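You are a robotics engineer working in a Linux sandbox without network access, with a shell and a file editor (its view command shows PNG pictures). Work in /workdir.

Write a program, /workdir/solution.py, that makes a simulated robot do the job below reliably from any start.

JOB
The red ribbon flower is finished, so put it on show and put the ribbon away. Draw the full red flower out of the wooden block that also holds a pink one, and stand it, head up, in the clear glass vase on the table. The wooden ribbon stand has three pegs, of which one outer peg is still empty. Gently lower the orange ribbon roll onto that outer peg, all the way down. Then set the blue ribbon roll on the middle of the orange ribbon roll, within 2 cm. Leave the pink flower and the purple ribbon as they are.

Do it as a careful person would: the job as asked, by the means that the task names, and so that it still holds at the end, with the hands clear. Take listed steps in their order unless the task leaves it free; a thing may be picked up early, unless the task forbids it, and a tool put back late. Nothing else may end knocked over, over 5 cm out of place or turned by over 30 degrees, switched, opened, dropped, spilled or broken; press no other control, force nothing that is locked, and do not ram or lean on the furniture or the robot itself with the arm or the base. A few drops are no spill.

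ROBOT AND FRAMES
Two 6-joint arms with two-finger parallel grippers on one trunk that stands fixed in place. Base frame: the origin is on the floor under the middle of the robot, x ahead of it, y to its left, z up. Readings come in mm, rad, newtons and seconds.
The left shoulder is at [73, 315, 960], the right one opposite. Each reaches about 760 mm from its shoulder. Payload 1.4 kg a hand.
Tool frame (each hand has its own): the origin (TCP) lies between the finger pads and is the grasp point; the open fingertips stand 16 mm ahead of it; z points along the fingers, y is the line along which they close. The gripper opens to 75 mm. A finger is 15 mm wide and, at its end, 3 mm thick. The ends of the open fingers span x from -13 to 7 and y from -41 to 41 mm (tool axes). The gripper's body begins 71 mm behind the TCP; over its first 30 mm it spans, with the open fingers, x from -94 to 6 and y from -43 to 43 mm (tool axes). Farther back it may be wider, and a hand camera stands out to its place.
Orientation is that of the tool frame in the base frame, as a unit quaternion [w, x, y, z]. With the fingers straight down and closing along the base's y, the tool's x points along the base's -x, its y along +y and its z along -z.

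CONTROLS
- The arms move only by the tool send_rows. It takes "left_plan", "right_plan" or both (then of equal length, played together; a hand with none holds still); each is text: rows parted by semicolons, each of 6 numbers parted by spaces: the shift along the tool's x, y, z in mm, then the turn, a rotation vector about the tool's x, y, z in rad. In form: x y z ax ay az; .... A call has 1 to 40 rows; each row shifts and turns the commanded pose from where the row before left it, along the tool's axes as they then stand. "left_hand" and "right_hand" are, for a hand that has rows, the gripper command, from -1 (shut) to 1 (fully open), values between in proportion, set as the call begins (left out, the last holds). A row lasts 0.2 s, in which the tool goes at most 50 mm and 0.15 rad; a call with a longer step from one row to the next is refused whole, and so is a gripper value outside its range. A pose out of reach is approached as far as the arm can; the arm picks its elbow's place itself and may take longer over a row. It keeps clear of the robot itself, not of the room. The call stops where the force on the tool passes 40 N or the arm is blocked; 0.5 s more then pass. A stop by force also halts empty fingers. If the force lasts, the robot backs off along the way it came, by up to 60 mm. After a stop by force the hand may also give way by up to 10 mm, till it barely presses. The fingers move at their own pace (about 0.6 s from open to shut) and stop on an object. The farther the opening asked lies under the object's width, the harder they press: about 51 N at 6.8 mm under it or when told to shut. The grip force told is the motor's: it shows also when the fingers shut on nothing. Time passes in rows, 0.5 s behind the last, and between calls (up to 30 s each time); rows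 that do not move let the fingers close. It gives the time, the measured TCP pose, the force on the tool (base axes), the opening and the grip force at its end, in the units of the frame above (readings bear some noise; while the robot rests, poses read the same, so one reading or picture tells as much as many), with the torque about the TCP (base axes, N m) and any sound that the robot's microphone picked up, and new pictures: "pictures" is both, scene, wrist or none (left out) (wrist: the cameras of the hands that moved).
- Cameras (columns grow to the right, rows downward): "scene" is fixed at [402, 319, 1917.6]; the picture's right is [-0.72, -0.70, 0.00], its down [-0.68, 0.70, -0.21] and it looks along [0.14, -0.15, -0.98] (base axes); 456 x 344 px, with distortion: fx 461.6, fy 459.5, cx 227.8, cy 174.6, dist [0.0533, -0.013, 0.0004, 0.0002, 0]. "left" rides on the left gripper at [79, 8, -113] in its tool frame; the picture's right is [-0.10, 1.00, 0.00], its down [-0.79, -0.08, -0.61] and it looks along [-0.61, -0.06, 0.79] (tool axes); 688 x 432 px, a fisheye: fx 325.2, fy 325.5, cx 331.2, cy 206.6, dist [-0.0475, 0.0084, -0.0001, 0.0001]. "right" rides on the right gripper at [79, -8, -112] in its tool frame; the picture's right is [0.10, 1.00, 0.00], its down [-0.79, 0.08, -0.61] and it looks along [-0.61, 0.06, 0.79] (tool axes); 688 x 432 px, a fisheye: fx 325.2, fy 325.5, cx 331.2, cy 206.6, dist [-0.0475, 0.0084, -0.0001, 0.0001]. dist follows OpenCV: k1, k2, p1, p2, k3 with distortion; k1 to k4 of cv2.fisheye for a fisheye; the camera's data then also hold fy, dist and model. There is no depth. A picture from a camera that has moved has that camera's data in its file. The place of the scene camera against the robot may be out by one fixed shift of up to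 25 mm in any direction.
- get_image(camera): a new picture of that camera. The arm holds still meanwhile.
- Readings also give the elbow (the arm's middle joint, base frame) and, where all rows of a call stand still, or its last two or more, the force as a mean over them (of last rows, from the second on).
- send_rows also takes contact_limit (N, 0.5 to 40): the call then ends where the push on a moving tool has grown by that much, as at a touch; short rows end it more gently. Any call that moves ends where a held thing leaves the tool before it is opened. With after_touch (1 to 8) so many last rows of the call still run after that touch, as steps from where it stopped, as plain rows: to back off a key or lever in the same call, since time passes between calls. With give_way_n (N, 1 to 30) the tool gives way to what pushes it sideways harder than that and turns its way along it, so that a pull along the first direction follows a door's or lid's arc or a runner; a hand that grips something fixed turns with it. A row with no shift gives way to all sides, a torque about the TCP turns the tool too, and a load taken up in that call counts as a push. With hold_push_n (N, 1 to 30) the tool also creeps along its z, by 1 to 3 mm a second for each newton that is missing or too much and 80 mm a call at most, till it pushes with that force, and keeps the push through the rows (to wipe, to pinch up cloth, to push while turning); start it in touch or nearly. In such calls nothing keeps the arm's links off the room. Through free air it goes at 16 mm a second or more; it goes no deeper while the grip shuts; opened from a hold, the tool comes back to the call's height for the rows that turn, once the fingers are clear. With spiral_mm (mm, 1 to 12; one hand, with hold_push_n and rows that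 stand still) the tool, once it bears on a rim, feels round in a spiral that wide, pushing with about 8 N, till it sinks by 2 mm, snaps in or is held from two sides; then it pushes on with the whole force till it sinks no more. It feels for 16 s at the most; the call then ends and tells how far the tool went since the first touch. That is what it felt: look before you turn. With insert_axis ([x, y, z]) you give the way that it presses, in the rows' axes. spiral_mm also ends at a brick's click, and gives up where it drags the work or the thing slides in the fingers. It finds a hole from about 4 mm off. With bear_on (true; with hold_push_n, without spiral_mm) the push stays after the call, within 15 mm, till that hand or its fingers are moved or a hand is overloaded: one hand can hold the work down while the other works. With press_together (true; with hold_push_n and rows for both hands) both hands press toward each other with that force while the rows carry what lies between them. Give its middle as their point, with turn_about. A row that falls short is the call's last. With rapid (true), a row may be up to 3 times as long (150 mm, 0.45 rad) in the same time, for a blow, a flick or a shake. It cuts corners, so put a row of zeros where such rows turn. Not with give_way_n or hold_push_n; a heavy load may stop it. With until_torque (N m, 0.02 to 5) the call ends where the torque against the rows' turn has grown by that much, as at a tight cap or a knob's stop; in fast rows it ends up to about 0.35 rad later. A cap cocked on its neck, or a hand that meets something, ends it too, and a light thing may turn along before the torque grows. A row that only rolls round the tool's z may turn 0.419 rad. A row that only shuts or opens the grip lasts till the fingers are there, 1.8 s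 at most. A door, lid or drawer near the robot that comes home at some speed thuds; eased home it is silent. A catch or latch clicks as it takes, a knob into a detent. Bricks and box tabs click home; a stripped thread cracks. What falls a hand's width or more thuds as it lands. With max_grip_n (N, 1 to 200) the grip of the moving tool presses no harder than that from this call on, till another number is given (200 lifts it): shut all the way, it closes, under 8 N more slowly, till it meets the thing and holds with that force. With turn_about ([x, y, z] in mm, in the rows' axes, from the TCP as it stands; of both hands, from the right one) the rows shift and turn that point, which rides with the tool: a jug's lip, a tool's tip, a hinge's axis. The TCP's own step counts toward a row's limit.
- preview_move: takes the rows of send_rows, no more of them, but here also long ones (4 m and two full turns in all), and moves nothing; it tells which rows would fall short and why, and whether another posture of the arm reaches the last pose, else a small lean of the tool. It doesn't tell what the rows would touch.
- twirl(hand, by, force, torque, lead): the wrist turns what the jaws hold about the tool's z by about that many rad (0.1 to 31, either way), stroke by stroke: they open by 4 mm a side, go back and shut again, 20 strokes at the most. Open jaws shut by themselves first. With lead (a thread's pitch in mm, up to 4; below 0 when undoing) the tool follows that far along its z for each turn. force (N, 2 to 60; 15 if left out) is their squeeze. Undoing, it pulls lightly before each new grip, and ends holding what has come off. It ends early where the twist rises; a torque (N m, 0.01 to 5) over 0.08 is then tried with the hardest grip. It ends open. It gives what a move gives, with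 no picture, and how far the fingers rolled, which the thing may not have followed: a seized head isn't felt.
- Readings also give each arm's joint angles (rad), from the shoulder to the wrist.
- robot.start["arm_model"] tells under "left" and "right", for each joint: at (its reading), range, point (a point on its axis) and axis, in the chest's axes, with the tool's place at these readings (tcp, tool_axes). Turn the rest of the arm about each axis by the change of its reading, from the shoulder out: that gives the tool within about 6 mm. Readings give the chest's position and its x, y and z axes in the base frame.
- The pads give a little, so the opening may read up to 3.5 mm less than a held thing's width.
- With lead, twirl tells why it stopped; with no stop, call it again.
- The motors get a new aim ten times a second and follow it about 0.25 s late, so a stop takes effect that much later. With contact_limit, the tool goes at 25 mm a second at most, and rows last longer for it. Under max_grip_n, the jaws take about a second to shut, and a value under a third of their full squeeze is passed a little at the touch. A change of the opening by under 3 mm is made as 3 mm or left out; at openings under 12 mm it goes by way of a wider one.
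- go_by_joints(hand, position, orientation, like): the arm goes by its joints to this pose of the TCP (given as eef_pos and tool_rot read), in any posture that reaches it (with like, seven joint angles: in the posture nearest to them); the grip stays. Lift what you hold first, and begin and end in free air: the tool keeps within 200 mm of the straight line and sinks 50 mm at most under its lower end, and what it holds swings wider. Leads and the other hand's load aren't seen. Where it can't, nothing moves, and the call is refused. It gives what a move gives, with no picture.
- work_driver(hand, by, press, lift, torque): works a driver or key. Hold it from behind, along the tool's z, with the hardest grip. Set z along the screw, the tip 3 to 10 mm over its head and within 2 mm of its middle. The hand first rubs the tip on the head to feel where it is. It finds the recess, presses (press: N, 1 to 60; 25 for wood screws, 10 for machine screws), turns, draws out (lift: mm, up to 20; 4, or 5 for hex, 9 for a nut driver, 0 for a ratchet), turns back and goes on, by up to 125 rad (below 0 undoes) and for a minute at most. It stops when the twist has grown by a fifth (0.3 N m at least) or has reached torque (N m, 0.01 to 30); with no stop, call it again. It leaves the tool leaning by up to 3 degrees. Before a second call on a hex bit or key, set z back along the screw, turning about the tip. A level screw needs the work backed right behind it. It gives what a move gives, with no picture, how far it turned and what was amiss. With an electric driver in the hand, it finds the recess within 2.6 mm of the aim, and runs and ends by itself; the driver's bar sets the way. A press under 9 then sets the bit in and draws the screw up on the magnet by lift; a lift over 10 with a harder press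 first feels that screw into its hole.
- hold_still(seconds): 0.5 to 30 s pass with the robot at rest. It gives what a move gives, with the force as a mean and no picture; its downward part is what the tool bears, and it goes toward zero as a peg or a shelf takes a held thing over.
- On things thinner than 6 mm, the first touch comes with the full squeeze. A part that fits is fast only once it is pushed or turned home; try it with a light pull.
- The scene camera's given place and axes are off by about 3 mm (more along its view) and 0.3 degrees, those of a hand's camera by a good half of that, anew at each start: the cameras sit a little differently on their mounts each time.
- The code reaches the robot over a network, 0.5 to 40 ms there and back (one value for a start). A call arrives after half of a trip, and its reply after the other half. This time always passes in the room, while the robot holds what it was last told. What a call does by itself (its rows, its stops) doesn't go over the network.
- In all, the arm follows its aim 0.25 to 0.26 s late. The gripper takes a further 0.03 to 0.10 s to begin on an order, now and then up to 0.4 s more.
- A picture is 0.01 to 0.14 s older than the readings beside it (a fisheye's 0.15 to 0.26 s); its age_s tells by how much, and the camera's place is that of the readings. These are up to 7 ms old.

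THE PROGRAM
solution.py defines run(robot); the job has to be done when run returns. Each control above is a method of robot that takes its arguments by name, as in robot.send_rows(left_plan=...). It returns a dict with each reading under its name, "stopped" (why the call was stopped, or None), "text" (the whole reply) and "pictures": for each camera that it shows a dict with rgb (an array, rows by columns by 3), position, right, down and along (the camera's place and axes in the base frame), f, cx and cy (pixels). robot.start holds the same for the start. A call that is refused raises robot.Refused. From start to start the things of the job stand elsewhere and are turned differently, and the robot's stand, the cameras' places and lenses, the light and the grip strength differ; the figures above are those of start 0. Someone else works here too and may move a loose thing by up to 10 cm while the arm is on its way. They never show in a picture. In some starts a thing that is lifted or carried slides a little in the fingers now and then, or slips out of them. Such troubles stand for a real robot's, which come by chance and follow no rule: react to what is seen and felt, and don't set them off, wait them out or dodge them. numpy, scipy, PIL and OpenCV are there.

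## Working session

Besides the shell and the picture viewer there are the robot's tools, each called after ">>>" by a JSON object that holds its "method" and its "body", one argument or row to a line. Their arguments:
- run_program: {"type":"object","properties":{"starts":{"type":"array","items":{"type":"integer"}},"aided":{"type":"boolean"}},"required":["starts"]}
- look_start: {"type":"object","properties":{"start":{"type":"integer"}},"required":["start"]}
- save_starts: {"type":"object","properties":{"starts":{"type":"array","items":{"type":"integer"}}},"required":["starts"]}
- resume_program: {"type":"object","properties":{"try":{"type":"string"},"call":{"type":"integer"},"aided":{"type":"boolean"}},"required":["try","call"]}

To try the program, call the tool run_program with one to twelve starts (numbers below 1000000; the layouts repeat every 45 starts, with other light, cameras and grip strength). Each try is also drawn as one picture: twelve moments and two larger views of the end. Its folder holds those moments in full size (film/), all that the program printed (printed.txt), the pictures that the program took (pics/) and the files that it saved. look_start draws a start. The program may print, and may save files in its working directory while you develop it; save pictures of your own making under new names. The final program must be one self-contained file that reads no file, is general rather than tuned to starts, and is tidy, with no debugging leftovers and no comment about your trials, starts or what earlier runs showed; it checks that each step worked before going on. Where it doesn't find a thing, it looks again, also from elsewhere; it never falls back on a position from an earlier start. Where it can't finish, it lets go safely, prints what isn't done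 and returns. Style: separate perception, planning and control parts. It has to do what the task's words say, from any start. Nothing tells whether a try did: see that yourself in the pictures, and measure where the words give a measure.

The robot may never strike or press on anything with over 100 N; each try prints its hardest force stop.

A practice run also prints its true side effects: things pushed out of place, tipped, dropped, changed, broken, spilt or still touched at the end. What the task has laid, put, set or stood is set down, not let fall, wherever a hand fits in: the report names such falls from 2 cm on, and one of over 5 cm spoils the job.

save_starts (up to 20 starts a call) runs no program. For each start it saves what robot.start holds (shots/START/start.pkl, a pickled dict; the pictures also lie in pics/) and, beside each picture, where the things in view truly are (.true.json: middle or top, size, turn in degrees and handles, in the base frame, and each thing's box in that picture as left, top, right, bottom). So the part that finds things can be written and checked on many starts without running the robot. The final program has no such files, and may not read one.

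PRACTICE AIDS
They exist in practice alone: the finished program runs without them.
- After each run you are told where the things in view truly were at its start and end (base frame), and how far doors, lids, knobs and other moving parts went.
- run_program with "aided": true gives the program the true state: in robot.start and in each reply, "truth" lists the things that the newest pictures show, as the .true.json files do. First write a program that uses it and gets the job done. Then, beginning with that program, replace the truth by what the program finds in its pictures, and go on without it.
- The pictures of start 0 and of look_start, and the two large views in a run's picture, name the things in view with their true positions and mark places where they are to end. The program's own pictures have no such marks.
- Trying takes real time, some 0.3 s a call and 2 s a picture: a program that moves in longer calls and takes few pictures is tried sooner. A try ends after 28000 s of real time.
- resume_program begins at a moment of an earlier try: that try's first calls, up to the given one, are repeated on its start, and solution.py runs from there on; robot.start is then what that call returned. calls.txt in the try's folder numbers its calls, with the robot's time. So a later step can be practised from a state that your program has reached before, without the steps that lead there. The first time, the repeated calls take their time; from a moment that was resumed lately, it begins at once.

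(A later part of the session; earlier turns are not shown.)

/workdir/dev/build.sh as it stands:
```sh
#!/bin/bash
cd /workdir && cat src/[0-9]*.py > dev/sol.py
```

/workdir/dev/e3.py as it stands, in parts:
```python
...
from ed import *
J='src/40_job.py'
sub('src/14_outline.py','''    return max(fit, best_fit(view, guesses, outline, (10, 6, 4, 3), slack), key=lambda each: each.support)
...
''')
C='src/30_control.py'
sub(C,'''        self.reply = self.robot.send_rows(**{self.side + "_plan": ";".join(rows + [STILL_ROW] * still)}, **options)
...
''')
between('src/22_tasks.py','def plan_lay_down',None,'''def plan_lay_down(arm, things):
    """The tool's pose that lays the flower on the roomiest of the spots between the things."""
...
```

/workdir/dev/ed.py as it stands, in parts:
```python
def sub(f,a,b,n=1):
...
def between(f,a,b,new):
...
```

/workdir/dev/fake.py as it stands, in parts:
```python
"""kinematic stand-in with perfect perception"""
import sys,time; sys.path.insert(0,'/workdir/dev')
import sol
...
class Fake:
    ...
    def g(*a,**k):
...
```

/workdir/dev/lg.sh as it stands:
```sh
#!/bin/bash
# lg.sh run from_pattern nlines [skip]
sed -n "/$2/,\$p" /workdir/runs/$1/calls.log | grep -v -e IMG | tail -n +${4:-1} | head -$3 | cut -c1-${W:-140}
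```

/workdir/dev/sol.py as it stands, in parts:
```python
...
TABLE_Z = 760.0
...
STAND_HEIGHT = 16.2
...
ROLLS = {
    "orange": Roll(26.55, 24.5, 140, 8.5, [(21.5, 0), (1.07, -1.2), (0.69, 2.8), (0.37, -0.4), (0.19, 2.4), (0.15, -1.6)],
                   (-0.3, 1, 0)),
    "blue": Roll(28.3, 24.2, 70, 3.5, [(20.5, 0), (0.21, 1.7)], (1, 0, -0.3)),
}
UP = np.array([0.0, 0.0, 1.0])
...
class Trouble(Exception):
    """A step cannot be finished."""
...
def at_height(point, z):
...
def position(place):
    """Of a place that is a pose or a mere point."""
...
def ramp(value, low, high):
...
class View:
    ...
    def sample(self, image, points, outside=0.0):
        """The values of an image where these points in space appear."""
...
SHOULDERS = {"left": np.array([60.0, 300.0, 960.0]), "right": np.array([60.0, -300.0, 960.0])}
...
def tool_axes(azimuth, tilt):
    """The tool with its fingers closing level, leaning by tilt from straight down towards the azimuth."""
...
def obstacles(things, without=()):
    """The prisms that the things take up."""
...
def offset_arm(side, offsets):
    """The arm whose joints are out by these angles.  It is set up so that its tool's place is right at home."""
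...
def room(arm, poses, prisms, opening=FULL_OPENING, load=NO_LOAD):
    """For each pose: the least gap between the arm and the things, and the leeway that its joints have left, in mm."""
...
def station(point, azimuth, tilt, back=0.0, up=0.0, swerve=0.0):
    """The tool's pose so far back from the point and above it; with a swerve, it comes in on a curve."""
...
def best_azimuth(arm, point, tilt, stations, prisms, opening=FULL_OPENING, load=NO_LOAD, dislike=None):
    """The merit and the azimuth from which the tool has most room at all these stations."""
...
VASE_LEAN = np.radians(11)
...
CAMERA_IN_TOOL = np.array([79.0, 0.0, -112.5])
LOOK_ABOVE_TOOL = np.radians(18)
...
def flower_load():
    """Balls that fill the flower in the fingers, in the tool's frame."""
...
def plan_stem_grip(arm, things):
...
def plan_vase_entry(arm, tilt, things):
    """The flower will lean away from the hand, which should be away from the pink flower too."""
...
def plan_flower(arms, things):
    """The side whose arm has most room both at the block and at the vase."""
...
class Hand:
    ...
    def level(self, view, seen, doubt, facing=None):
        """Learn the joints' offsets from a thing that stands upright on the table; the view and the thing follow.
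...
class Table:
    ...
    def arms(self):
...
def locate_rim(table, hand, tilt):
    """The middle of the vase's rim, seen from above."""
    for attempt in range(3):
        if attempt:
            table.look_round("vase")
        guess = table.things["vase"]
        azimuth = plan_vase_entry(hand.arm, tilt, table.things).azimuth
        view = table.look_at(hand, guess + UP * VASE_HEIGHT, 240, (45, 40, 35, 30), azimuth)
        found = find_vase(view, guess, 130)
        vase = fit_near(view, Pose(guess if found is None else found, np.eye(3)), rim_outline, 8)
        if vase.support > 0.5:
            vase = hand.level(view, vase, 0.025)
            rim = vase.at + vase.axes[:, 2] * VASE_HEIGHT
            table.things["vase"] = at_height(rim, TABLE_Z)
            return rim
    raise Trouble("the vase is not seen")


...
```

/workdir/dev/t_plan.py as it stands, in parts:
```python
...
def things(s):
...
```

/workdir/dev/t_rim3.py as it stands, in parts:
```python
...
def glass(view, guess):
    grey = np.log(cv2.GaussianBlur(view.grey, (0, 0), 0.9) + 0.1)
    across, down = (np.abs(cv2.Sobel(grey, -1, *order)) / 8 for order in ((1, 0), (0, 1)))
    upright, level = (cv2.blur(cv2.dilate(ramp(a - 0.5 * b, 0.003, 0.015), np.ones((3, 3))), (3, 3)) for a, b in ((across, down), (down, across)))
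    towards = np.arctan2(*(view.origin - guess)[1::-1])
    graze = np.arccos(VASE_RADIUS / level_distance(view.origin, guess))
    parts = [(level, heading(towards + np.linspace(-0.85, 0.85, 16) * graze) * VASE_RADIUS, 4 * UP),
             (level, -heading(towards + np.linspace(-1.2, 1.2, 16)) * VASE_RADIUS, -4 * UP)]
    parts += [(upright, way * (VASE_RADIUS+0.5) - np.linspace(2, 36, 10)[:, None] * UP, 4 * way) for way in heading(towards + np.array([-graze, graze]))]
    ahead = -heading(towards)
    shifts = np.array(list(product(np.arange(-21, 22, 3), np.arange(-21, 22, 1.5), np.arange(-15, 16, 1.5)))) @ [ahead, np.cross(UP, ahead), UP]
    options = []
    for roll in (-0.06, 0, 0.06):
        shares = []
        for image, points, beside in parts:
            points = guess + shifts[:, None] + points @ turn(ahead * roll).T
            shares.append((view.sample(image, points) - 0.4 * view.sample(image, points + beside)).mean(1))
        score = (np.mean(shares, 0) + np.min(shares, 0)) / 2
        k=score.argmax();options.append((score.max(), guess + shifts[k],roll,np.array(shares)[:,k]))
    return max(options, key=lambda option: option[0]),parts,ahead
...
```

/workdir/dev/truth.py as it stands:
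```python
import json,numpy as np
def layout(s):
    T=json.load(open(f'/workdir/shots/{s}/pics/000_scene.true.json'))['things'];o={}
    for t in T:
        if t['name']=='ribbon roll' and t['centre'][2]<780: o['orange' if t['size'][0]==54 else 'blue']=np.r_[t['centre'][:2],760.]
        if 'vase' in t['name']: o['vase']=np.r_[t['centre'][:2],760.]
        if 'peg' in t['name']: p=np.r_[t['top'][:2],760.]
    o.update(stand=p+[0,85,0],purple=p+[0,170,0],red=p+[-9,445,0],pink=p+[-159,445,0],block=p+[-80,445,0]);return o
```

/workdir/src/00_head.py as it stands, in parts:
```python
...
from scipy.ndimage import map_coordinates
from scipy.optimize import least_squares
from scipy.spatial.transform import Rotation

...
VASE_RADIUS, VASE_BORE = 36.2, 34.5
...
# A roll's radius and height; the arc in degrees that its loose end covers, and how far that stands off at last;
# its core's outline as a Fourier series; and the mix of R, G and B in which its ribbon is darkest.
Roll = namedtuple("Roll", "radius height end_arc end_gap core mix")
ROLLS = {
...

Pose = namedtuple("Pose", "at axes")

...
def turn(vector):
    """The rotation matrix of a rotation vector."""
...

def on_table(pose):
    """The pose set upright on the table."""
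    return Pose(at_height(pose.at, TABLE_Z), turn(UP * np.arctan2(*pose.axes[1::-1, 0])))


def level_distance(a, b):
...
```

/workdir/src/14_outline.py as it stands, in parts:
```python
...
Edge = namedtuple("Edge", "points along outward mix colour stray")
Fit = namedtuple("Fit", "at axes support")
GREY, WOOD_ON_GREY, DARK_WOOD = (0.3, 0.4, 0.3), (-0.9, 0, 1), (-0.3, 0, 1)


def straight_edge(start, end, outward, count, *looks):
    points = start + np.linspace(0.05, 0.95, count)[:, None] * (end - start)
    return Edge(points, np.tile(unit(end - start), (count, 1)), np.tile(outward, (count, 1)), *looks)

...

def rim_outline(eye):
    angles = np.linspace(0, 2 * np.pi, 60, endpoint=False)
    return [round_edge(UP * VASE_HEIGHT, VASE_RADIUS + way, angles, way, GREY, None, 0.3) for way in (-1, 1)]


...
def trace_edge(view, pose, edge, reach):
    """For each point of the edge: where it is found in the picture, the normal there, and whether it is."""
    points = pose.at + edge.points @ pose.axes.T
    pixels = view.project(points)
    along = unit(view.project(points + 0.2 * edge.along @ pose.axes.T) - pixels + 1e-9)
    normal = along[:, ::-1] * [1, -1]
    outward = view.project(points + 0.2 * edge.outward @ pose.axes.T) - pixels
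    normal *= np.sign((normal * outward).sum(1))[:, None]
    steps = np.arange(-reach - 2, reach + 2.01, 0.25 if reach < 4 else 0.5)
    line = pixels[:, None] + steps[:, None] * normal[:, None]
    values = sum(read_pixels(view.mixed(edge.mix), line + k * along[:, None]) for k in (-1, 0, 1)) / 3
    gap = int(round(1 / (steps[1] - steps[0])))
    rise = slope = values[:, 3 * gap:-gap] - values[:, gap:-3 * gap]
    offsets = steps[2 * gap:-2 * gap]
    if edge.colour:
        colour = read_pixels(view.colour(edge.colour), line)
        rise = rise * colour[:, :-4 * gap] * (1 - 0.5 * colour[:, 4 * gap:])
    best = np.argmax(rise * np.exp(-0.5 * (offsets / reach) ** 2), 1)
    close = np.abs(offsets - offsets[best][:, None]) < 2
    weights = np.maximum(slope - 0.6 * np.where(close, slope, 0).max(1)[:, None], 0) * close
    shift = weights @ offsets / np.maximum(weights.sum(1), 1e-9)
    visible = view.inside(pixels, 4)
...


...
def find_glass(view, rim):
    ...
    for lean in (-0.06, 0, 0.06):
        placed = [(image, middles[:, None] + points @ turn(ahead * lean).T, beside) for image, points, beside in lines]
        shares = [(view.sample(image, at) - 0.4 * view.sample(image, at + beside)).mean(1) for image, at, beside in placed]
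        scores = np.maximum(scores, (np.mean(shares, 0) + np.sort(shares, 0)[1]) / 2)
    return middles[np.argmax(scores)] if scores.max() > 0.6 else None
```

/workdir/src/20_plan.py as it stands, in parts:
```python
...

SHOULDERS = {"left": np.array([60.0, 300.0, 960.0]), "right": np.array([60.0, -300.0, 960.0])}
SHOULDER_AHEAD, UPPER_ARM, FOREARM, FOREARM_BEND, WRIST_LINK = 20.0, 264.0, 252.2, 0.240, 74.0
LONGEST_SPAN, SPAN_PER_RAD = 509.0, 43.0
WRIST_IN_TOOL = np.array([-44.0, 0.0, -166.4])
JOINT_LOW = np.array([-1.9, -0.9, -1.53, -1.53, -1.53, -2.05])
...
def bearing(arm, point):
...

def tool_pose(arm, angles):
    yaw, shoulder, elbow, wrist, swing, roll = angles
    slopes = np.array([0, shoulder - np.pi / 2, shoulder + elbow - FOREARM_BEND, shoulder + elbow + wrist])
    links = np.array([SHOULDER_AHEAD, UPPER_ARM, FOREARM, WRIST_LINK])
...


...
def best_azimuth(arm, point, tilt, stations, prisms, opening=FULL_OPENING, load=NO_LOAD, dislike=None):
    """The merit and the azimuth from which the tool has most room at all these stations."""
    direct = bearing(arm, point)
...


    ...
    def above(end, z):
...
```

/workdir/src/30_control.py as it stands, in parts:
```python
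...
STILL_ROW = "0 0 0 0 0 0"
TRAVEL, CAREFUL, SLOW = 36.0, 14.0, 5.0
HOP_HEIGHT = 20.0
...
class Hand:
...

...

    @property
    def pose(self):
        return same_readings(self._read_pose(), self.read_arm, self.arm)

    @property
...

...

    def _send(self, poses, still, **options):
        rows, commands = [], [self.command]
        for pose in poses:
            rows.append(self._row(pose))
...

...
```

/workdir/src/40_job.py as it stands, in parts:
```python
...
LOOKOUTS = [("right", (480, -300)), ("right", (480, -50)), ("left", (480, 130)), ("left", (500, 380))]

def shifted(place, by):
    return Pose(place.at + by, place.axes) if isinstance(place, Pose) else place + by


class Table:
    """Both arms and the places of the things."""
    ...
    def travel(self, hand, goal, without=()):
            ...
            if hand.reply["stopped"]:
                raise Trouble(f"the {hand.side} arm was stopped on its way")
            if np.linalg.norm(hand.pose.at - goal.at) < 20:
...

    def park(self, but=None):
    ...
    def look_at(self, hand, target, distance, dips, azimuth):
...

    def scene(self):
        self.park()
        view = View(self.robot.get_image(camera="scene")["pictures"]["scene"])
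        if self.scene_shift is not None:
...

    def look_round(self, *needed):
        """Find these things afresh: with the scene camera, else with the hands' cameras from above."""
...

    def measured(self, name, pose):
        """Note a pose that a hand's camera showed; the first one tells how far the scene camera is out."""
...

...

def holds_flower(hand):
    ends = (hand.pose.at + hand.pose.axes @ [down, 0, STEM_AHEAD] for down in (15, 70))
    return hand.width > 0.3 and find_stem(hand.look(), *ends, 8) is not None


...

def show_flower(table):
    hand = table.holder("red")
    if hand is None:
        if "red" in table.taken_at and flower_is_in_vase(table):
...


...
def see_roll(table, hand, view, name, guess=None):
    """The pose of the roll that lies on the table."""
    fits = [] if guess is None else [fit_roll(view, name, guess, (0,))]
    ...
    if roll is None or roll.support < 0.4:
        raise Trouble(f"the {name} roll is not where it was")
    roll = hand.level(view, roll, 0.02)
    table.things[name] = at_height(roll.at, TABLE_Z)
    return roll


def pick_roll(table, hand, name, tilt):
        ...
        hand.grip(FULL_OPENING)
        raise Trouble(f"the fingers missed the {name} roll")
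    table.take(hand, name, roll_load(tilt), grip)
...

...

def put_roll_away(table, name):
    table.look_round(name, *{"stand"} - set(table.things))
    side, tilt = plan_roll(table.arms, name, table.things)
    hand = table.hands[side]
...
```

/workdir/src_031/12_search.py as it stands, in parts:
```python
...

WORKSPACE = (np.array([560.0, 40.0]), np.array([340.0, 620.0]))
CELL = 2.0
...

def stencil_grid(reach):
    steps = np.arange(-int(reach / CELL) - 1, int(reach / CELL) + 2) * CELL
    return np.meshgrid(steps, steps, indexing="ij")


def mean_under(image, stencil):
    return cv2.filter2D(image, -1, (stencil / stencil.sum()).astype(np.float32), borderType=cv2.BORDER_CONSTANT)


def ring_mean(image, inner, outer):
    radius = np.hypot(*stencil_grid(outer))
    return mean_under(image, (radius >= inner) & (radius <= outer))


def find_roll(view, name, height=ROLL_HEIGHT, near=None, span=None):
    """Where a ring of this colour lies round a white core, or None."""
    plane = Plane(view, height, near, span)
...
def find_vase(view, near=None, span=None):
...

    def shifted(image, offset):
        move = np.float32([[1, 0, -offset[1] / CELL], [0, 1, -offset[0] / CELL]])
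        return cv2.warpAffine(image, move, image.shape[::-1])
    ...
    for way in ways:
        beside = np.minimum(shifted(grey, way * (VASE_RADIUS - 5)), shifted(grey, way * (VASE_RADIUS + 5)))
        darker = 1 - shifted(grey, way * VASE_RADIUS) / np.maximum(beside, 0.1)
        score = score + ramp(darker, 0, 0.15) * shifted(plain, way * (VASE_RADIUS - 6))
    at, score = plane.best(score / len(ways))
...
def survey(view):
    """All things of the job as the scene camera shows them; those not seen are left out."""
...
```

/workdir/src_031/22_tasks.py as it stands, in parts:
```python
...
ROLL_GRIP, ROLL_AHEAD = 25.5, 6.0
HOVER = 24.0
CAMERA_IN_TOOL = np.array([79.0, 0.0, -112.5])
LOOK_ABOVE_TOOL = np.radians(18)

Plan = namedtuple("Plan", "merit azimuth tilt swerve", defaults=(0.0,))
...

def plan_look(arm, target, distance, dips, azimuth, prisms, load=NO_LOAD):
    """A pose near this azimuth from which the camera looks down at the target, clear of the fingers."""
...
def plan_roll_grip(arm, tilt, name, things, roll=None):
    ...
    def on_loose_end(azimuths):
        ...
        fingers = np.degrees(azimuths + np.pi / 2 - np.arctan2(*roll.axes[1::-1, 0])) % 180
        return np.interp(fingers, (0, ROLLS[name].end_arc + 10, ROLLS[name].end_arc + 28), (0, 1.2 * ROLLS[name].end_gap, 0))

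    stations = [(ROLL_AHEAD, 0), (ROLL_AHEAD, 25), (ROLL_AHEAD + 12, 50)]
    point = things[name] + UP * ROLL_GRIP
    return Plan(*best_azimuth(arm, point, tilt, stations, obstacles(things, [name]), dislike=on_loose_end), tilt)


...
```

```bash
cd /workdir && W=150 dev/lg.sh 034_start52 '> FAULT \[' 24 | grep -v offs; echo; W=150 dev/lg.sh 034_start54 '> FAULT \[' 40 | grep -v offs
```

```text
   > FAULT ['orange', 3, 0.9]
62 r 12 [678.9, -166.1, 901.7] Fz 1.3 w 52.8 t 106.1 
63 r 4 [678.9, -166.4, 899.9] Fz 1.68 w 74.8 t 107.6 
64 r 4 [679.4, -166.3, 897.6] Fz 1.13 w 0.0 t 112.4 
   > fit_near at [678.6 -81.6 761.7] lean [0.3 0.2] yaw 90 sup 0.75
   > TROUBLE the orange roll has slipped out of the fingers
   > == lift_off
66 r 4 [678.6, -166.6, 909.4] Fz -1.3 w 0.0 t 114.0 
67 r 5 [678.4, -165.4, 909.5] Fz 0.17 w 74.9 t 117.2 
68 r 22 [235.1, -475.8, 1017.7] Fz 1.4 w 74.9 t 122.2 
   > survey orange[ 692. -102.  760.] blue[540. -44. 760.] vase[662. 178. 760.] pink[514. 286. 760.] purple[676.  14. 760.] stand[675.4 -70.6 760. ] y
   > plan_roll ('right', np.float64(0.767944870877505))
   > == locate_stand orange
70 r 20 [578.2, -145.1, 908.8] Fz -0.5 w 74.9 t 130.2 
   > fit_near at [678.5 -78.8 761.1] lean [0.5 0.1] yaw 90 sup 0.81
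   > == pick_roll orange
72 r 5 [578.3, -145.0, 908.9] Fz -0.16 w 74.9 t 132.6 
73 r 4 [633.1, -107.6, 851.9] Fz -0.2 w 74.9 t 133.9 
   > fit_roll at [ 689.  -107.3  778.5] lean [-0.9 -0.3] yaw 31 sup 0.68
75 r 4 [672.5, -106.5, 857.9] Fz 0.0 w 74.9 t 135.9 
   > fit_roll at [ 685.6 -110.   770.5] lean [ 0.5 -0.2] yaw 28 sup 0.58

   > FAULT ['orange', 8, 0.5]
71 r 1 [681.6, -168.9, 874.2] Fz 2.6 w 52.8 t 120.3 
72 r 4 [681.7, -169.0, 874.0] Fz 0.89 w 74.9 t 121.8 
73 r 4 [681.6, -167.9, 873.2] Fz 0.34 w 55.4 t 124.3 
   > fit_near at [685.8 -84.9 760.6] lean [-0.  0.] yaw 91 sup 0.83
   > fit_held_roll at [ 685.3 -165.7  856.2] lean [11.1  6.1] yaw -82 sup 0.29
   > TROUBLE the orange roll is not seen well in the fingers
   > == lift_off
75 r 7 [678.1, -169.3, 892.1] Fz -0.2 w 55.4 t 128.1 
   > FAULT ['blue', 2, 0.9]
76 r 9 [628.4, -200.4, 936.3] Fz -3.1 w 25.7 t 130.5 ['stopped in row 4 (right hand): the held thing left the tool; the commanded pose is now the meas
77 r 4 [628.3, -200.1, 936.5] Fz 0.5 w 74.9 t 132.0 
78 r 4 [628.3, -200.1, 936.5] Fz 0.04 w 0.0 t 137.7 
   > TROUBLE the right arm was stopped on its way
79 r 5 [628.3, -200.1, 936.4] Fz 0.11 w 74.6 t 139.7 
80 r 19 [235.9, -471.5, 1017.9] Fz 1.3 w 74.6 t 144.0 
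   > survey orange[ 614. -182.  760.] blue[584. -84. 760.] vase[536.  90. 760.] pink[522. 278. 760.] purple[684.   2. 760.] stand[683.4 -82.6 760. ] y
   > plan_roll ('right', np.float64(0.8028514559173916))
   > == locate_stand orange
82 r 19 [584.4, -157.4, 898.5] Fz -0.2 w 74.6 t 151.8 
   > fit_near at [682.2 -83.2 760.2] lean [0.5 0.1] yaw 90 sup 0.86
   > == pick_roll orange
84 r 5 [584.5, -157.3, 898.6] Fz -0.6 w 74.6 t 154.3 
85 r 4 [577.1, -199.7, 854.0] Fz -0.8 w 74.6 t 155.7 
   > fit_roll at [ 610.6 -185.1  770.5] lean [-14.4  -1.6] yaw 4 sup 0.00
   > TROUBLE the orange roll is not where it was
87 r 18 [233.2, -478.6, 1017.4] Fz 1.5 w 74.6 t 160.4 
   > survey orange[ 614. -182.  760.] blue[584. -84. 760.] vase[536.  90. 760.] pink[522. 278. 760.] purple[684.   2. 760.] stand[683.4 -82.6 760. ] y
   > plan_roll ('right', np.float64(0.767944870877505))
   > == locate_stand orange
89 r 19 [584.0, -153.3, 904.3] Fz -0.3 w 74.6 t 167.4 
   > fit_near at [676.8 -87.4 749.3] lean [2.3 1.9] yaw 92 sup 0.86
   > == pick_roll orange
91 r 5 [584.1, -153.2, 904.4] Fz -0.46 w 74.6 t 169.8 
92 r 5 [578.7, -200.0, 853.2] Fz -0.8 w 74.6 t 171.3 
   > fit_roll at [ 612.5 -185.8  771.5] lean [-15.4  -0.7] yaw 4 sup 0.00
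   > TROUBLE the orange roll is not where it was
```

```bash
cd /workdir && W=170 dev/lg.sh 034_start52 '> FAULT \[' 26 25 | grep -v offs
```

```text
77 r 5 [676.0, -105.9, 830.7] Fz 0.6 w 74.9 t 137.7 
   > fit_roll at [ 684.2 -111.7  766.4] lean [0.9 0.5] yaw 27 sup 0.61
79 r 4 [685.9, -105.6, 815.6] Fz 1.0 w 74.9 t 139.2 
80 r 2 [683.5, -108.7, 811.4] Fz 1.4 w 74.9 t 140.1 
   > fit_roll at [ 682.6 -114.4  764.6] lean [1.7 0.5] yaw 28 sup 0.62
82 r 3 [684.1, -110.7, 806.9] Fz 2.7 w 74.8 t 141.4 
83 r 2 [685.1, -110.4, 802.8] Fz 2.5 w 74.8 t 142.4 
84 r 2 [685.1, -110.6, 802.3] Fz 0.9 w 74.8 t 143.3 
85 r 2 [684.3, -110.9, 801.4] Fz 0.7 w 74.8 t 144.2 
86 r 5 [681.9, -113.8, 792.7] Fz 0.56 w 54.7 t 150.6 
87 r 8 [665.4, -120.9, 814.6] Fz -3.8 w 53.4 t 152.8 
   > fit_held_roll at [ 660.8 -123.   786.1] lean [4.8 2.2] yaw 27 sup 0.54
   > == come_over_peg
89 r 15 [668.4, -167.4, 895.4] Fz -0.1 w 53.4 t 159.4 
   > fit_near at [652.6 -93.2 796.8] lean [-4.3  3.1] yaw 101 sup 0.06
   > fit_held_roll at [ 669.7 -166.4  868.5] lean [3.2 1.1] yaw 50 sup 0.48
   > M h 13.8 shift [9.2 3. ] by [ 1.1 -3.2] lag [ -8.3  -2.9 -10. ] held [ 8.4 -0.5 14.2]
   > == locate_stand orange
91 r 5 [592.6, -155.4, 908.7] Fz -1.5 w 53.4 t 162.7 
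   > fit_near at [ 615.1 -105.   829.1] lean [-10.   -7.8] yaw 115 sup 0.32
93 r 20 [230.2, -472.7, 1009.6] Fz -0.2 w 53.2 t 168.2 
   > survey orange[828. 254. 760.] blue[540. -44. 760.] vase[662. 178. 760.] pink[514. 286. 760.] block[602. 284. 760.] yaw 0 red[710. 192. 760.]
   > survey orange[828. 254. 760.] blue[540. -44. 760.] vase[662. 178. 760.] pink[514. 286. 760.] block[602. 284. 760.] yaw 0 red[710. 192. 760.]
```

```bash
cd /workdir && cat > /tmp/e.py <<'E'
import sys; sys.path.insert(0,'/workdir/dev')
from ed import sub,between
f='src/22_tasks.py'
sub(f,'''def plan_look(arm,''','''def shut_fingertips(name):
    """Balls that fill the fingertips when they hold this roll, in the tool's frame."""
    return np.array([[-2, side * (ROLLS[name].radius + 2), 6, 8] for side in (-1, 1)])


def plan_look(arm,''',1)
sub(f,'''        return np.interp(fingers, (0, ROLLS[name].end_arc + 10, ROLLS[name].end_arc + 28), (0, 1.2 * ROLLS[name].end_gap, 0))

    stations = [(ROLL_AHEAD, 0), (ROLL_AHEAD, 25), (ROLL_AHEAD + 12, 50)]
    point = things[name] + UP * ROLL_GRIP
    return Plan(*best_azimuth(arm, point, tilt, stations, obstacles(things, [name]), dislike=on_loose_end), tilt)
''','''        return np.interp(fingers, (0, kind.end_arc + 10, kind.end_arc + 28), (0, 1.2 * kind.end_gap, 0))

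    kind, point, prisms = ROLLS[name], things[name] + UP * ROLL_GRIP, obstacles(things, [name])
    stations = [(ROLL_AHEAD, 0), (ROLL_AHEAD, 25), (ROLL_AHEAD + 12, 50)]
    merit, azimuth = best_azimuth(arm, point, tilt, stations, prisms, load=shut_fingertips(name), dislike=on_loose_end)
    if roll is not None:
        grip = station(point, np.array([azimuth]), tilt, ROLL_AHEAD)
        if room(arm, grip, prisms, 2 * kind.radius)[0][0] < -6:
            raise Trouble(f"there is no room for the fingers round the {name} roll")
    return Plan(merit, azimuth, tilt)
''',1)
f='src/40_job.py'
sub(f,'''    """The pose of the roll that lies on the table."""''','''    """The pose of the roll, which lies flat on the table or, after a slip, on the stand."""''',1)
sub(f,'''        raise Trouble(f"the {name} roll is not where it was")
    roll = hand.level(view, roll, 0.02)
    table.things[name] = at_height(roll.at, TABLE_Z)
    return roll''','''        raise Trouble(f"the {name} roll is not seen lying flat where it was")
    if roll.at[2] < TABLE_Z + STAND_HEIGHT / 2:
        roll = hand.level(view, roll, 0.02)
    table.things[name] = roll.at
    return roll''',1)
sub(f,'''raise Trouble(f"the {hand.side} arm was stopped on its way")''','''raise Trouble(f"the {hand.side} arm was stopped on its way: {hand.reply['stopped']}")''',1)
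sub(f,'''raise Trouble(f"the fingers missed the {name} roll")''','''raise Trouble(f"the fingers do not hold the {name} roll")''',1)
E
python /tmp/e.py; dev/build.sh; export OMP_NUM_THREADS=1; python dev/replay.py 028_start84; python dev/fake.py 'range(45)'; echo; python dev/fake.py 'range(90)' j | cut -c1-250
```

```text
replayed 142 of 142
 10        rows 577 cpu 5 gap 1 /draw_flow leeway 3 /draw_flow 

  7 vase   rows 531 cpu 6 gap 20  leeway 10 /park/travel ["T:/stand_flo:the hand's camera cannot be brought into place", "Trouble: the hand's camera cannot be brought into place", "T:/stand_flo:the hand's camera cannot be brought into place", "Troubl
 10 blue   rows 579 cpu 5 gap 1 /draw_flow leeway 3 /draw_flow 
 55 blue   rows 574 cpu 7 gap 1 /draw_flow leeway 3 /draw_flow 
```

```bash
cd /workdir/dev && cat > /tmp/t.py <<'E'
import sys; sys.path.insert(0,'/workdir/dev')
from fake import *
f=Fake(7,True);T=f.T;print({k:position(v)[:2] for k,v in T.items()})
arm=offset_arm('left',np.zeros(6));g=plan_stem_grip(arm,T);print(g);e=plan_vase_entry(arm,g.tilt-VASE_LEAN,T);print(e)
del T['red']
for dist in(240,280,320):
  for dip in np.radians((45,40,35,30,25,20)):
    tilt=np.pi/2-dip-LOOK_ABOVE_TOOL;camera=tool_axes(0.0,tilt)@CAMERA_IN_TOOL
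    back,up=dist*np.cos(dip)+camera[0],dist*np.sin(dip)-camera[2]
    print(dist,round(np.degrees(dip)),np.array(best_azimuth(arm,T['vase']+UP*130,tilt,[(back,up)],obstacles(T),load=flower_load(),dislike=lambda a:8*(a-e.azimuth)**2)),end=' | ')
  print()
E
python /tmp/t.py
```

```text
{'vase': array([757.2, 176. ]), 'orange': array([ 518., -164.]), 'blue': array([542., -53.]), 'stand': array([680., -80.]), 'purple': array([680.,   5.]), 'red': array([671., 280.]), 'pink': array([521., 280.]), 'block': array([600., 280.])}
Plan(merit=np.float64(21.674544712210736), azimuth=np.float64(-1.0275592145459471), tilt=np.float64(1.6231562043547265), swerve=np.float64(0.0))
Plan(merit=np.float64(16.18865388443153), azimuth=np.float64(0.13808407441812412), tilt=np.float64(1.4311699866353502), swerve=0.0)
240 45 [-213.    -0.2] | 240 40 [-166.1   -0.2] | 240 35 [-118.9   -0.2] | 240 30 [-68.8  -0.2] | 240 25 [ 3.4 -0.1] | 240 20 [25.8  0. ] | 
280 45 [-194.5   -0.2] | 280 40 [-142.9   -0.2] | 280 35 [-90.1  -0.2] | 280 30 [-18.   -0.2] | 280 25 [24.8 -0. ] | 280 20 [28.2  0.2] | 
320 45 [-179.6   -0.2] | 320 40 [-123.2   -0.2] | 320 35 [-61.7  -0.2] | 320 30 [16.9 -0.1] | 320 25 [28.1  0.1] | 320 20 [28.5  0.2] | 
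```

```bash
cd /workdir/dev && cat > /tmp/t.py <<'E'
import sys; sys.path.insert(0,'/workdir/dev')
from fake import *
for s in range(45):
  T=Fake(s).T;arms={k:offset_arm(k,np.zeros(6)) for k in SHOULDERS};arm=arms[plan_flower(arms,T)];g=plan_stem_grip(arm,T);e=plan_vase_entry(arm,g.tilt-VASE_LEAN,T)
  del T['red'];M=[]
  for dip in np.radians((45,40,35,30,24)):
    dist=240;tilt=np.pi/2-dip-LOOK_ABOVE_TOOL;camera=tool_axes(0.0,tilt)@CAMERA_IN_TOOL
    back,up=dist*np.cos(dip)+camera[0],dist*np.sin(dip)-camera[2]
    M.append(best_azimuth(arm,T['vase']+UP*130,tilt,[(back,up)],obstacles(T),load=flower_load(),dislike=lambda a:8*(a-e.azimuth)**2)[0])
  M=np.array(M)-2*np.arange(5)
  if M.argmax()>=3: print(s,M)
E
python /tmp/t.py
```

```text
7 [-97.4 -40.8  15.8  19.4  18.9]
8 [-110.9  -59.7    6.7   16.5   14.7]
27 [-81.7 -14.6  21.2  22.6  20.4]
31 [-97.7 -41.4  15.8  20.4  19.3]
```

```bash
cd /workdir && sed -i 's/240, (45, 40, 35, 30), azimuth)/240, (45, 40, 35, 30, 27, 24), azimuth)/' src/40_job.py && dev/build.sh && awk 'length>120{print FILENAME":"FNR": "$0}' src/*.py; python - <<'E'
import ast,re
s=open('/workdir/dev/sol.py').read();t=ast.parse(s)
names=[]
for n in ast.walk(t):
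    if isinstance(n,(ast.FunctionDef,ast.ClassDef)): names.append(n.name)
for n in t.body:
    if isinstance(n,ast.Assign):
        for x in ast.walk(n):
            if isinstance(x,ast.Name) and isinstance(x.ctx,ast.Store): names.append(x.id)
    if isinstance(n,(ast.Import,ast.ImportFrom)): names+=[a.asname or a.name for a in n.names]
print([n for n in set(names) if len(re.findall(r'\b'+n+r'\b',s))<2])
for f in ast.walk(t):
    if isinstance(f,ast.FunctionDef):
        st={x.id for x in ast.walk(f) if isinstance(x,ast.Name) and isinstance(x.ctx,ast.Store)}|{a.arg for a in f.args.args}
        ld={x.id for x in ast.walk(f) if isinstance(x,ast.Name) and isinstance(x.ctx,ast.Load)}
        if st-ld-{'_'}: print(f.name,st-ld-{'_'})
E
```

```text
src/00_head.py:43:     "orange": Roll(26.55, 24.5, 140, 8.5, [(21.5, 0), (1.07, -1.2), (0.69, 2.8), (0.37, -0.4), (0.19, 2.4), (0.15, -1.6)],
src/14_outline.py:253:         shares = [(view.sample(image, at) - 0.4 * view.sample(image, at + beside)).mean(1) for image, at, beside in placed]
src/20_plan.py:15: FINGER_BALLS = np.array([[-2, 2, 6, 10], [-11, 5, -20, 18], [-14, 11, -52, 20], [-45, 10, -55, 20], [-76, 10, -64, 20]], float)
src/20_plan.py:152:     least = np.min([room(arm, station(point, azimuths, tilt, *each), prisms, opening, load) for each in stations], (0, 1))
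src/20_plan.py:178:     """The wrist's bearing and distance from the shoulder and its height, and the tool's axes against the arm's plane."""
src/40_job.py:73:                 found = {name: seen[name] for name in missing & set(seen) if level_distance(position(seen[name]), target) < 240}
['least_squares']
rim_outline {'eye'}
```

```bash
cd /workdir && cat > /tmp/e.py <<'E'
import sys; sys.path.insert(0,'/workdir/dev')
from ed import sub,between
f='src/00_head.py'
sub(f,'from scipy.optimize import least_squares\n','',1)
sub(f,'''    "orange": Roll(26.55, 24.5, 140, 8.5, [(21.5, 0), (1.07, -1.2), (0.69, 2.8), (0.37, -0.4), (0.19, 2.4), (0.15, -1.6)],
                   (-0.3, 1, 0)),
    "blue": Roll(28.3, 24.2, 70, 3.5, [(20.5, 0), (0.21, 1.7)], (1, 0, -0.3)),
''','''    "orange": Roll(radius=26.55, height=24.5, end_arc=140, end_gap=8.5, mix=(-0.3, 1, 0),
                   core=[(21.5, 0), (1.07, -1.2), (0.69, 2.8), (0.37, -0.4), (0.19, 2.4), (0.15, -1.6)]),
    "blue": Roll(radius=28.3, height=24.2, end_arc=70, end_gap=3.5, mix=(1, 0, -0.3),
                 core=[(20.5, 0), (0.21, 1.7)]),
''',1)
sub(f,'''# its core's outline as a Fourier series; and the mix of R, G and B in which its ribbon is darkest.
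Roll = namedtuple("Roll", "radius height end_arc end_gap core mix")''','''# the mix of R, G and B in which its ribbon is darkest; and its core's outline as a Fourier series.
Roll = namedtuple("Roll", "radius height end_arc end_gap mix core")''',1)
sub(f,'''Pose = namedtuple("Pose", "at axes")''','''# A place and a rotation matrix; for a path, each is a stack of them.
Pose = namedtuple("Pose", "at axes")''',1)
sub(f,'''def on_table(pose):''','''def shifted(place, by):
    return Pose(place.at + by, place.axes) if isinstance(place, Pose) else place + by


def on_table(pose):''',1)
sub('src/40_job.py','''def shifted(place, by):
    return Pose(place.at + by, place.axes) if isinstance(place, Pose) else place + by


''','',1)
f='src/12_search.py'
sub(f,'''    def shifted(image, offset):
        move''','''    def beyond(image, offset):
        move''',1)
sub(f,'''np.minimum(shifted(grey, way * (VASE_RADIUS - 5)), shifted(grey, way * (VASE_RADIUS + 5)))
        darker = 1 - shifted(grey, way * VASE_RADIUS) / np.maximum(beside, 0.1)
        score = score + ramp(darker, 0, 0.15) * shifted(plain,''','''np.minimum(beyond(grey, way * (VASE_RADIUS - 5)), beyond(grey, way * (VASE_RADIUS + 5)))
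        darker = 1 - beyond(grey, way * VASE_RADIUS) / np.maximum(beside, 0.1)
        score = score + ramp(darker, 0, 0.15) * beyond(plain,''',1)
sub(f,'''WORKSPACE = (''','''# The middle and the half sides of the patch that is searched, and the side of its cells.
WORKSPACE = (''',1)
sub(f,'''def stencil_grid(reach):
    steps = np.arange(-int(reach / CELL) - 1, int(reach / CELL) + 2) * CELL
    return np.meshgrid(steps, steps, indexing="ij")


def mean_under(image, stencil):
    return cv2.filter2D(image, -1, (stencil / stencil.sum()).astype(np.float32), borderType=cv2.BORDER_CONSTANT)


def ring_mean(image, inner, outer):
    radius = np.hypot(*stencil_grid(outer))
    return mean_under(image, (radius >= inner) & (radius <= outer))
''','''def ring_mean(image, inner, outer):
    """For each cell of a plane, the image's mean between these distances from it."""
    steps = np.arange(-int(outer / CELL) - 1, int(outer / CELL) + 2) * CELL
    radius = np.hypot(*np.meshgrid(steps, steps))
    ring = (radius >= inner) & (radius <= outer)
    return cv2.filter2D(image, -1, (ring / ring.sum()).astype(np.float32), borderType=cv2.BORDER_CONSTANT)
''',1)
f='src/14_outline.py'
sub(f,'''        placed = [(image, middles[:, None] + points @ turn(ahead * lean).T, beside) for image, points, beside in lines]
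        shares = [(view.sample(image, at) - 0.4 * view.sample(image, at + beside)).mean(1) for image, at, beside in placed]
''','''        shares = []
        for image, points, beside in lines:
            at = middles[:, None] + points @ turn(ahead * lean).T
            shares.append((view.sample(image, at) - 0.4 * view.sample(image, at + beside)).mean(1))
''',1)
sub(f,'''    """For each point of the edge: where it is found in the picture, the normal there, and whether it is."""''',
'''    """For each point of the edge: its pixel as found, the normal there, whether it is found and whether in view."""''',1)
sub(f,'''Fit = namedtuple("Fit", "at axes support")
GREY,''','''GREY,''',1)
sub(f,'''(-0.3, 0, 1)


def straight_edge''','''(-0.3, 0, 1)
# A thing's outline is a function that gives its edges for an eye at some place in the thing's frame.
Fit = namedtuple("Fit", "at axes support")


def straight_edge''',1)
sub(f,'''def rim_outline(eye):
''','''def rim_outline(_eye):
    """Both sides of the dark line that the vase's rim makes."""
''',1)
f='src/20_plan.py'
sub(f,'''FINGER_BALLS = np.array([[-2, 2, 6, 10], [-11, 5, -20, 18], [-14, 11, -52, 20], [-45, 10, -55, 20], [-76, 10, -64, 20]], float)
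HAND_BALLS = np.array([[-44, 0, -88, 50], [-44, 0, -135, 31], [-44, 0, -166, 34], [10, 0, -115, 16], [45, 0, -115, 16],
                       [79, 0, -115, 23]], float)''','''FINGER_BALLS = np.array([[-2, 2, 6, 10], [-11, 5, -20, 18], [-14, 11, -52, 20],
                         [-45, 10, -55, 20], [-76, 10, -64, 20]], float)
HAND_BALLS = np.array([[-44, 0, -88, 50], [-44, 0, -135, 31], [-44, 0, -166, 34],
                       [10, 0, -115, 16], [45, 0, -115, 16], [79, 0, -115, 23]], float)''',1)
sub(f,'''    least = np.min([room(arm, station(point, azimuths, tilt, *each), prisms, opening, load) for each in stations], (0, 1))
''','''    rooms = [room(arm, station(point, azimuths, tilt, *each), prisms, opening, load) for each in stations]
    least = np.min(rooms, (0, 1))
''',1)
sub(f,'''"""The wrist's bearing and distance from the shoulder and its height, and the tool's axes against the arm's plane."""''','''"""The wrist's bearing, distance from the shoulder and height, and the tool's axes against the arm's plane."""''',1)
sub(f,'''SHOULDERS = {''','''# The arm's six joints are yaw, shoulder, elbow, and the wrist's pitch, swing and roll.
SHOULDERS = {''',1)
sub(f,'''LONGEST_SPAN, SPAN_PER_RAD = 509.0, 43.0
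''','''# How far the wrist's pitch joint gets from the shoulder, and how much of that an offset of the elbow takes away.
LONGEST_SPAN, SPAN_PER_RAD = 509.0, 43.0
''',1)
sub(f,'''def tool_pose(arm, angles):
''','''def tool_pose(arm, angles):
    """The tool's pose at these joint angles."""
''',1)
sub(f,'''    """The merit and the azimuth from which the tool has most room at all these stations."""''','''    """The merit and the azimuth from which the tool has most room at all these stations: back, up and swerve."""''',1)
f='src/22_tasks.py'
sub(f,'''HOVER = 24.0
CAMERA_IN_TOOL''','''HOVER = 24.0
# A thing that is looked at lies so far from the tool's z, between the fingers and the camera's own axis.
CAMERA_IN_TOOL''',1)
f='src/30_control.py'
sub(f,'''TRAVEL, CAREFUL, SLOW =''','''# Speeds, in mm a row.
TRAVEL, CAREFUL, SLOW =''',1)
sub(f,'''    @property
    def pose(self):
''','''    @property
    def pose(self):
        """Where the tool truly is."""
''',1)
sub(f,'''    @property
    def aim(self):
''','''    @property
    def aim(self):
        """Where the tool would be if it did not trail its command."""
''',1)
sub(f,'''    def _send(self, poses, still, **options):
''','''    def _send(self, poses, still, **options):
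        """A row for each pose and so many still ones; False if the arm stopped short."""
''',1)
f='src/40_job.py'
between(f,'''    def look_round(self, *needed):''','''    def measured(self''','''    def look_from(self, side, spot, names):
        """Those of the named things that a hand's camera shows round this spot."""
        hand, target = self.hands[side], at_height(spot, TABLE_Z)
        self.park(but=hand)
        seen = survey(self.look_at(hand, target, 380, (65, 55, 45), bearing(hand.arm, target)))
        return {name: seen[name] for name in names & set(seen) if level_distance(position(seen[name]), target) < 240}

    def look_round(self, *needed):
        """Find these things afresh: with the scene camera, else with the hands' cameras from above."""
        missing, held = set(needed), {hand.holding for hand in self.hands.values()}
        for lookout in [None, None] + LOOKOUTS:
            found = survey(self.scene()) if lookout is None else self.look_from(*lookout, missing)
            self.things.update({name: found[name] for name in set(found) - self.in_place - held})
            missing -= set(found)
            if not missing:
                return
        raise Trouble("cannot find: " + ", ".join(sorted(missing)))

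''')
sub(f,'''    def scene(self):
''','''    def scene(self):
        """The scene camera's view, with the arms out of its way."""
''',1)
sub(f,'''def holds_flower(hand):
''','''def holds_flower(hand):
    """Whether the fingers feel the stem and the camera sees it hanging from them."""
''',1)
sub(f,'''def show_flower(table):
''','''def show_flower(table):
    """Bring the red flower from the block to the vase, or go on from where the last try ended."""
''',1)
sub(f,'''def put_roll_away(table, name):
''','''def put_roll_away(table, name):
    """Bring a roll down the free outer peg, unless it is there already."""
''',1)
E
cat dev/ed.py; python /tmp/e.py && dev/build.sh && awk 'length>120{print FILENAME":"FNR": "$0}' src/*.py; grep -n "def measured" -B3 -A2 src/40_job.py; grep -n "LOOK_ABOVE" src/*.py
```

```text
def sub(f,a,b,n=1):
    f='/workdir/'+f;s=open(f).read();assert s.count(a)==n or (n==0 and a in s),(f,a,s.count(a));open(f,'w').write(s.replace(a,b))
def between(f,a,b,new):
    f='/workdir/'+f;s=open(f).read();i=s.index(a);j=s.index(b,i) if b else len(s);open(f,'w').write(s[:i]+new+s[j:])
75-                return
76-        raise Trouble("cannot find: " + ", ".join(sorted(missing)))
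77-
78:    def measured(self, name, pose):
79-        """Note a pose that a hand's camera showed; the first one tells how far the scene camera is out."""
80-        by = at_height(pose.at - self.things[name].at, 0)
src/22_tasks.py:16:LOOK_ABOVE_TOOL = np.radians(18)
src/22_tasks.py:43:        tilt = np.pi / 2 - dip - LOOK_ABOVE_TOOL
```

```bash
cd /workdir && echo '{}' > dev/moves.json; echo '{}' > dev/faults.json; export OMP_NUM_THREADS=1; dev/build.sh; python dev/replay.py 028_start84; python dev/fake.py 'range(45)'; python dev/fake.py '[7]' j | cut -c1-200; cat solution.py
```

```text
replayed 142 of 142
 10        rows 577 cpu 7 gap 1 /draw_flow leeway 3 /draw_flow 
  7 vase   rows 562 cpu 5 gap 17 /stand_flo leeway 2 /stand_flo/travel 
import sys; sys.path.insert(0,'/workdir/dev')
import hooks
def run(robot): hooks.run(robot)
```

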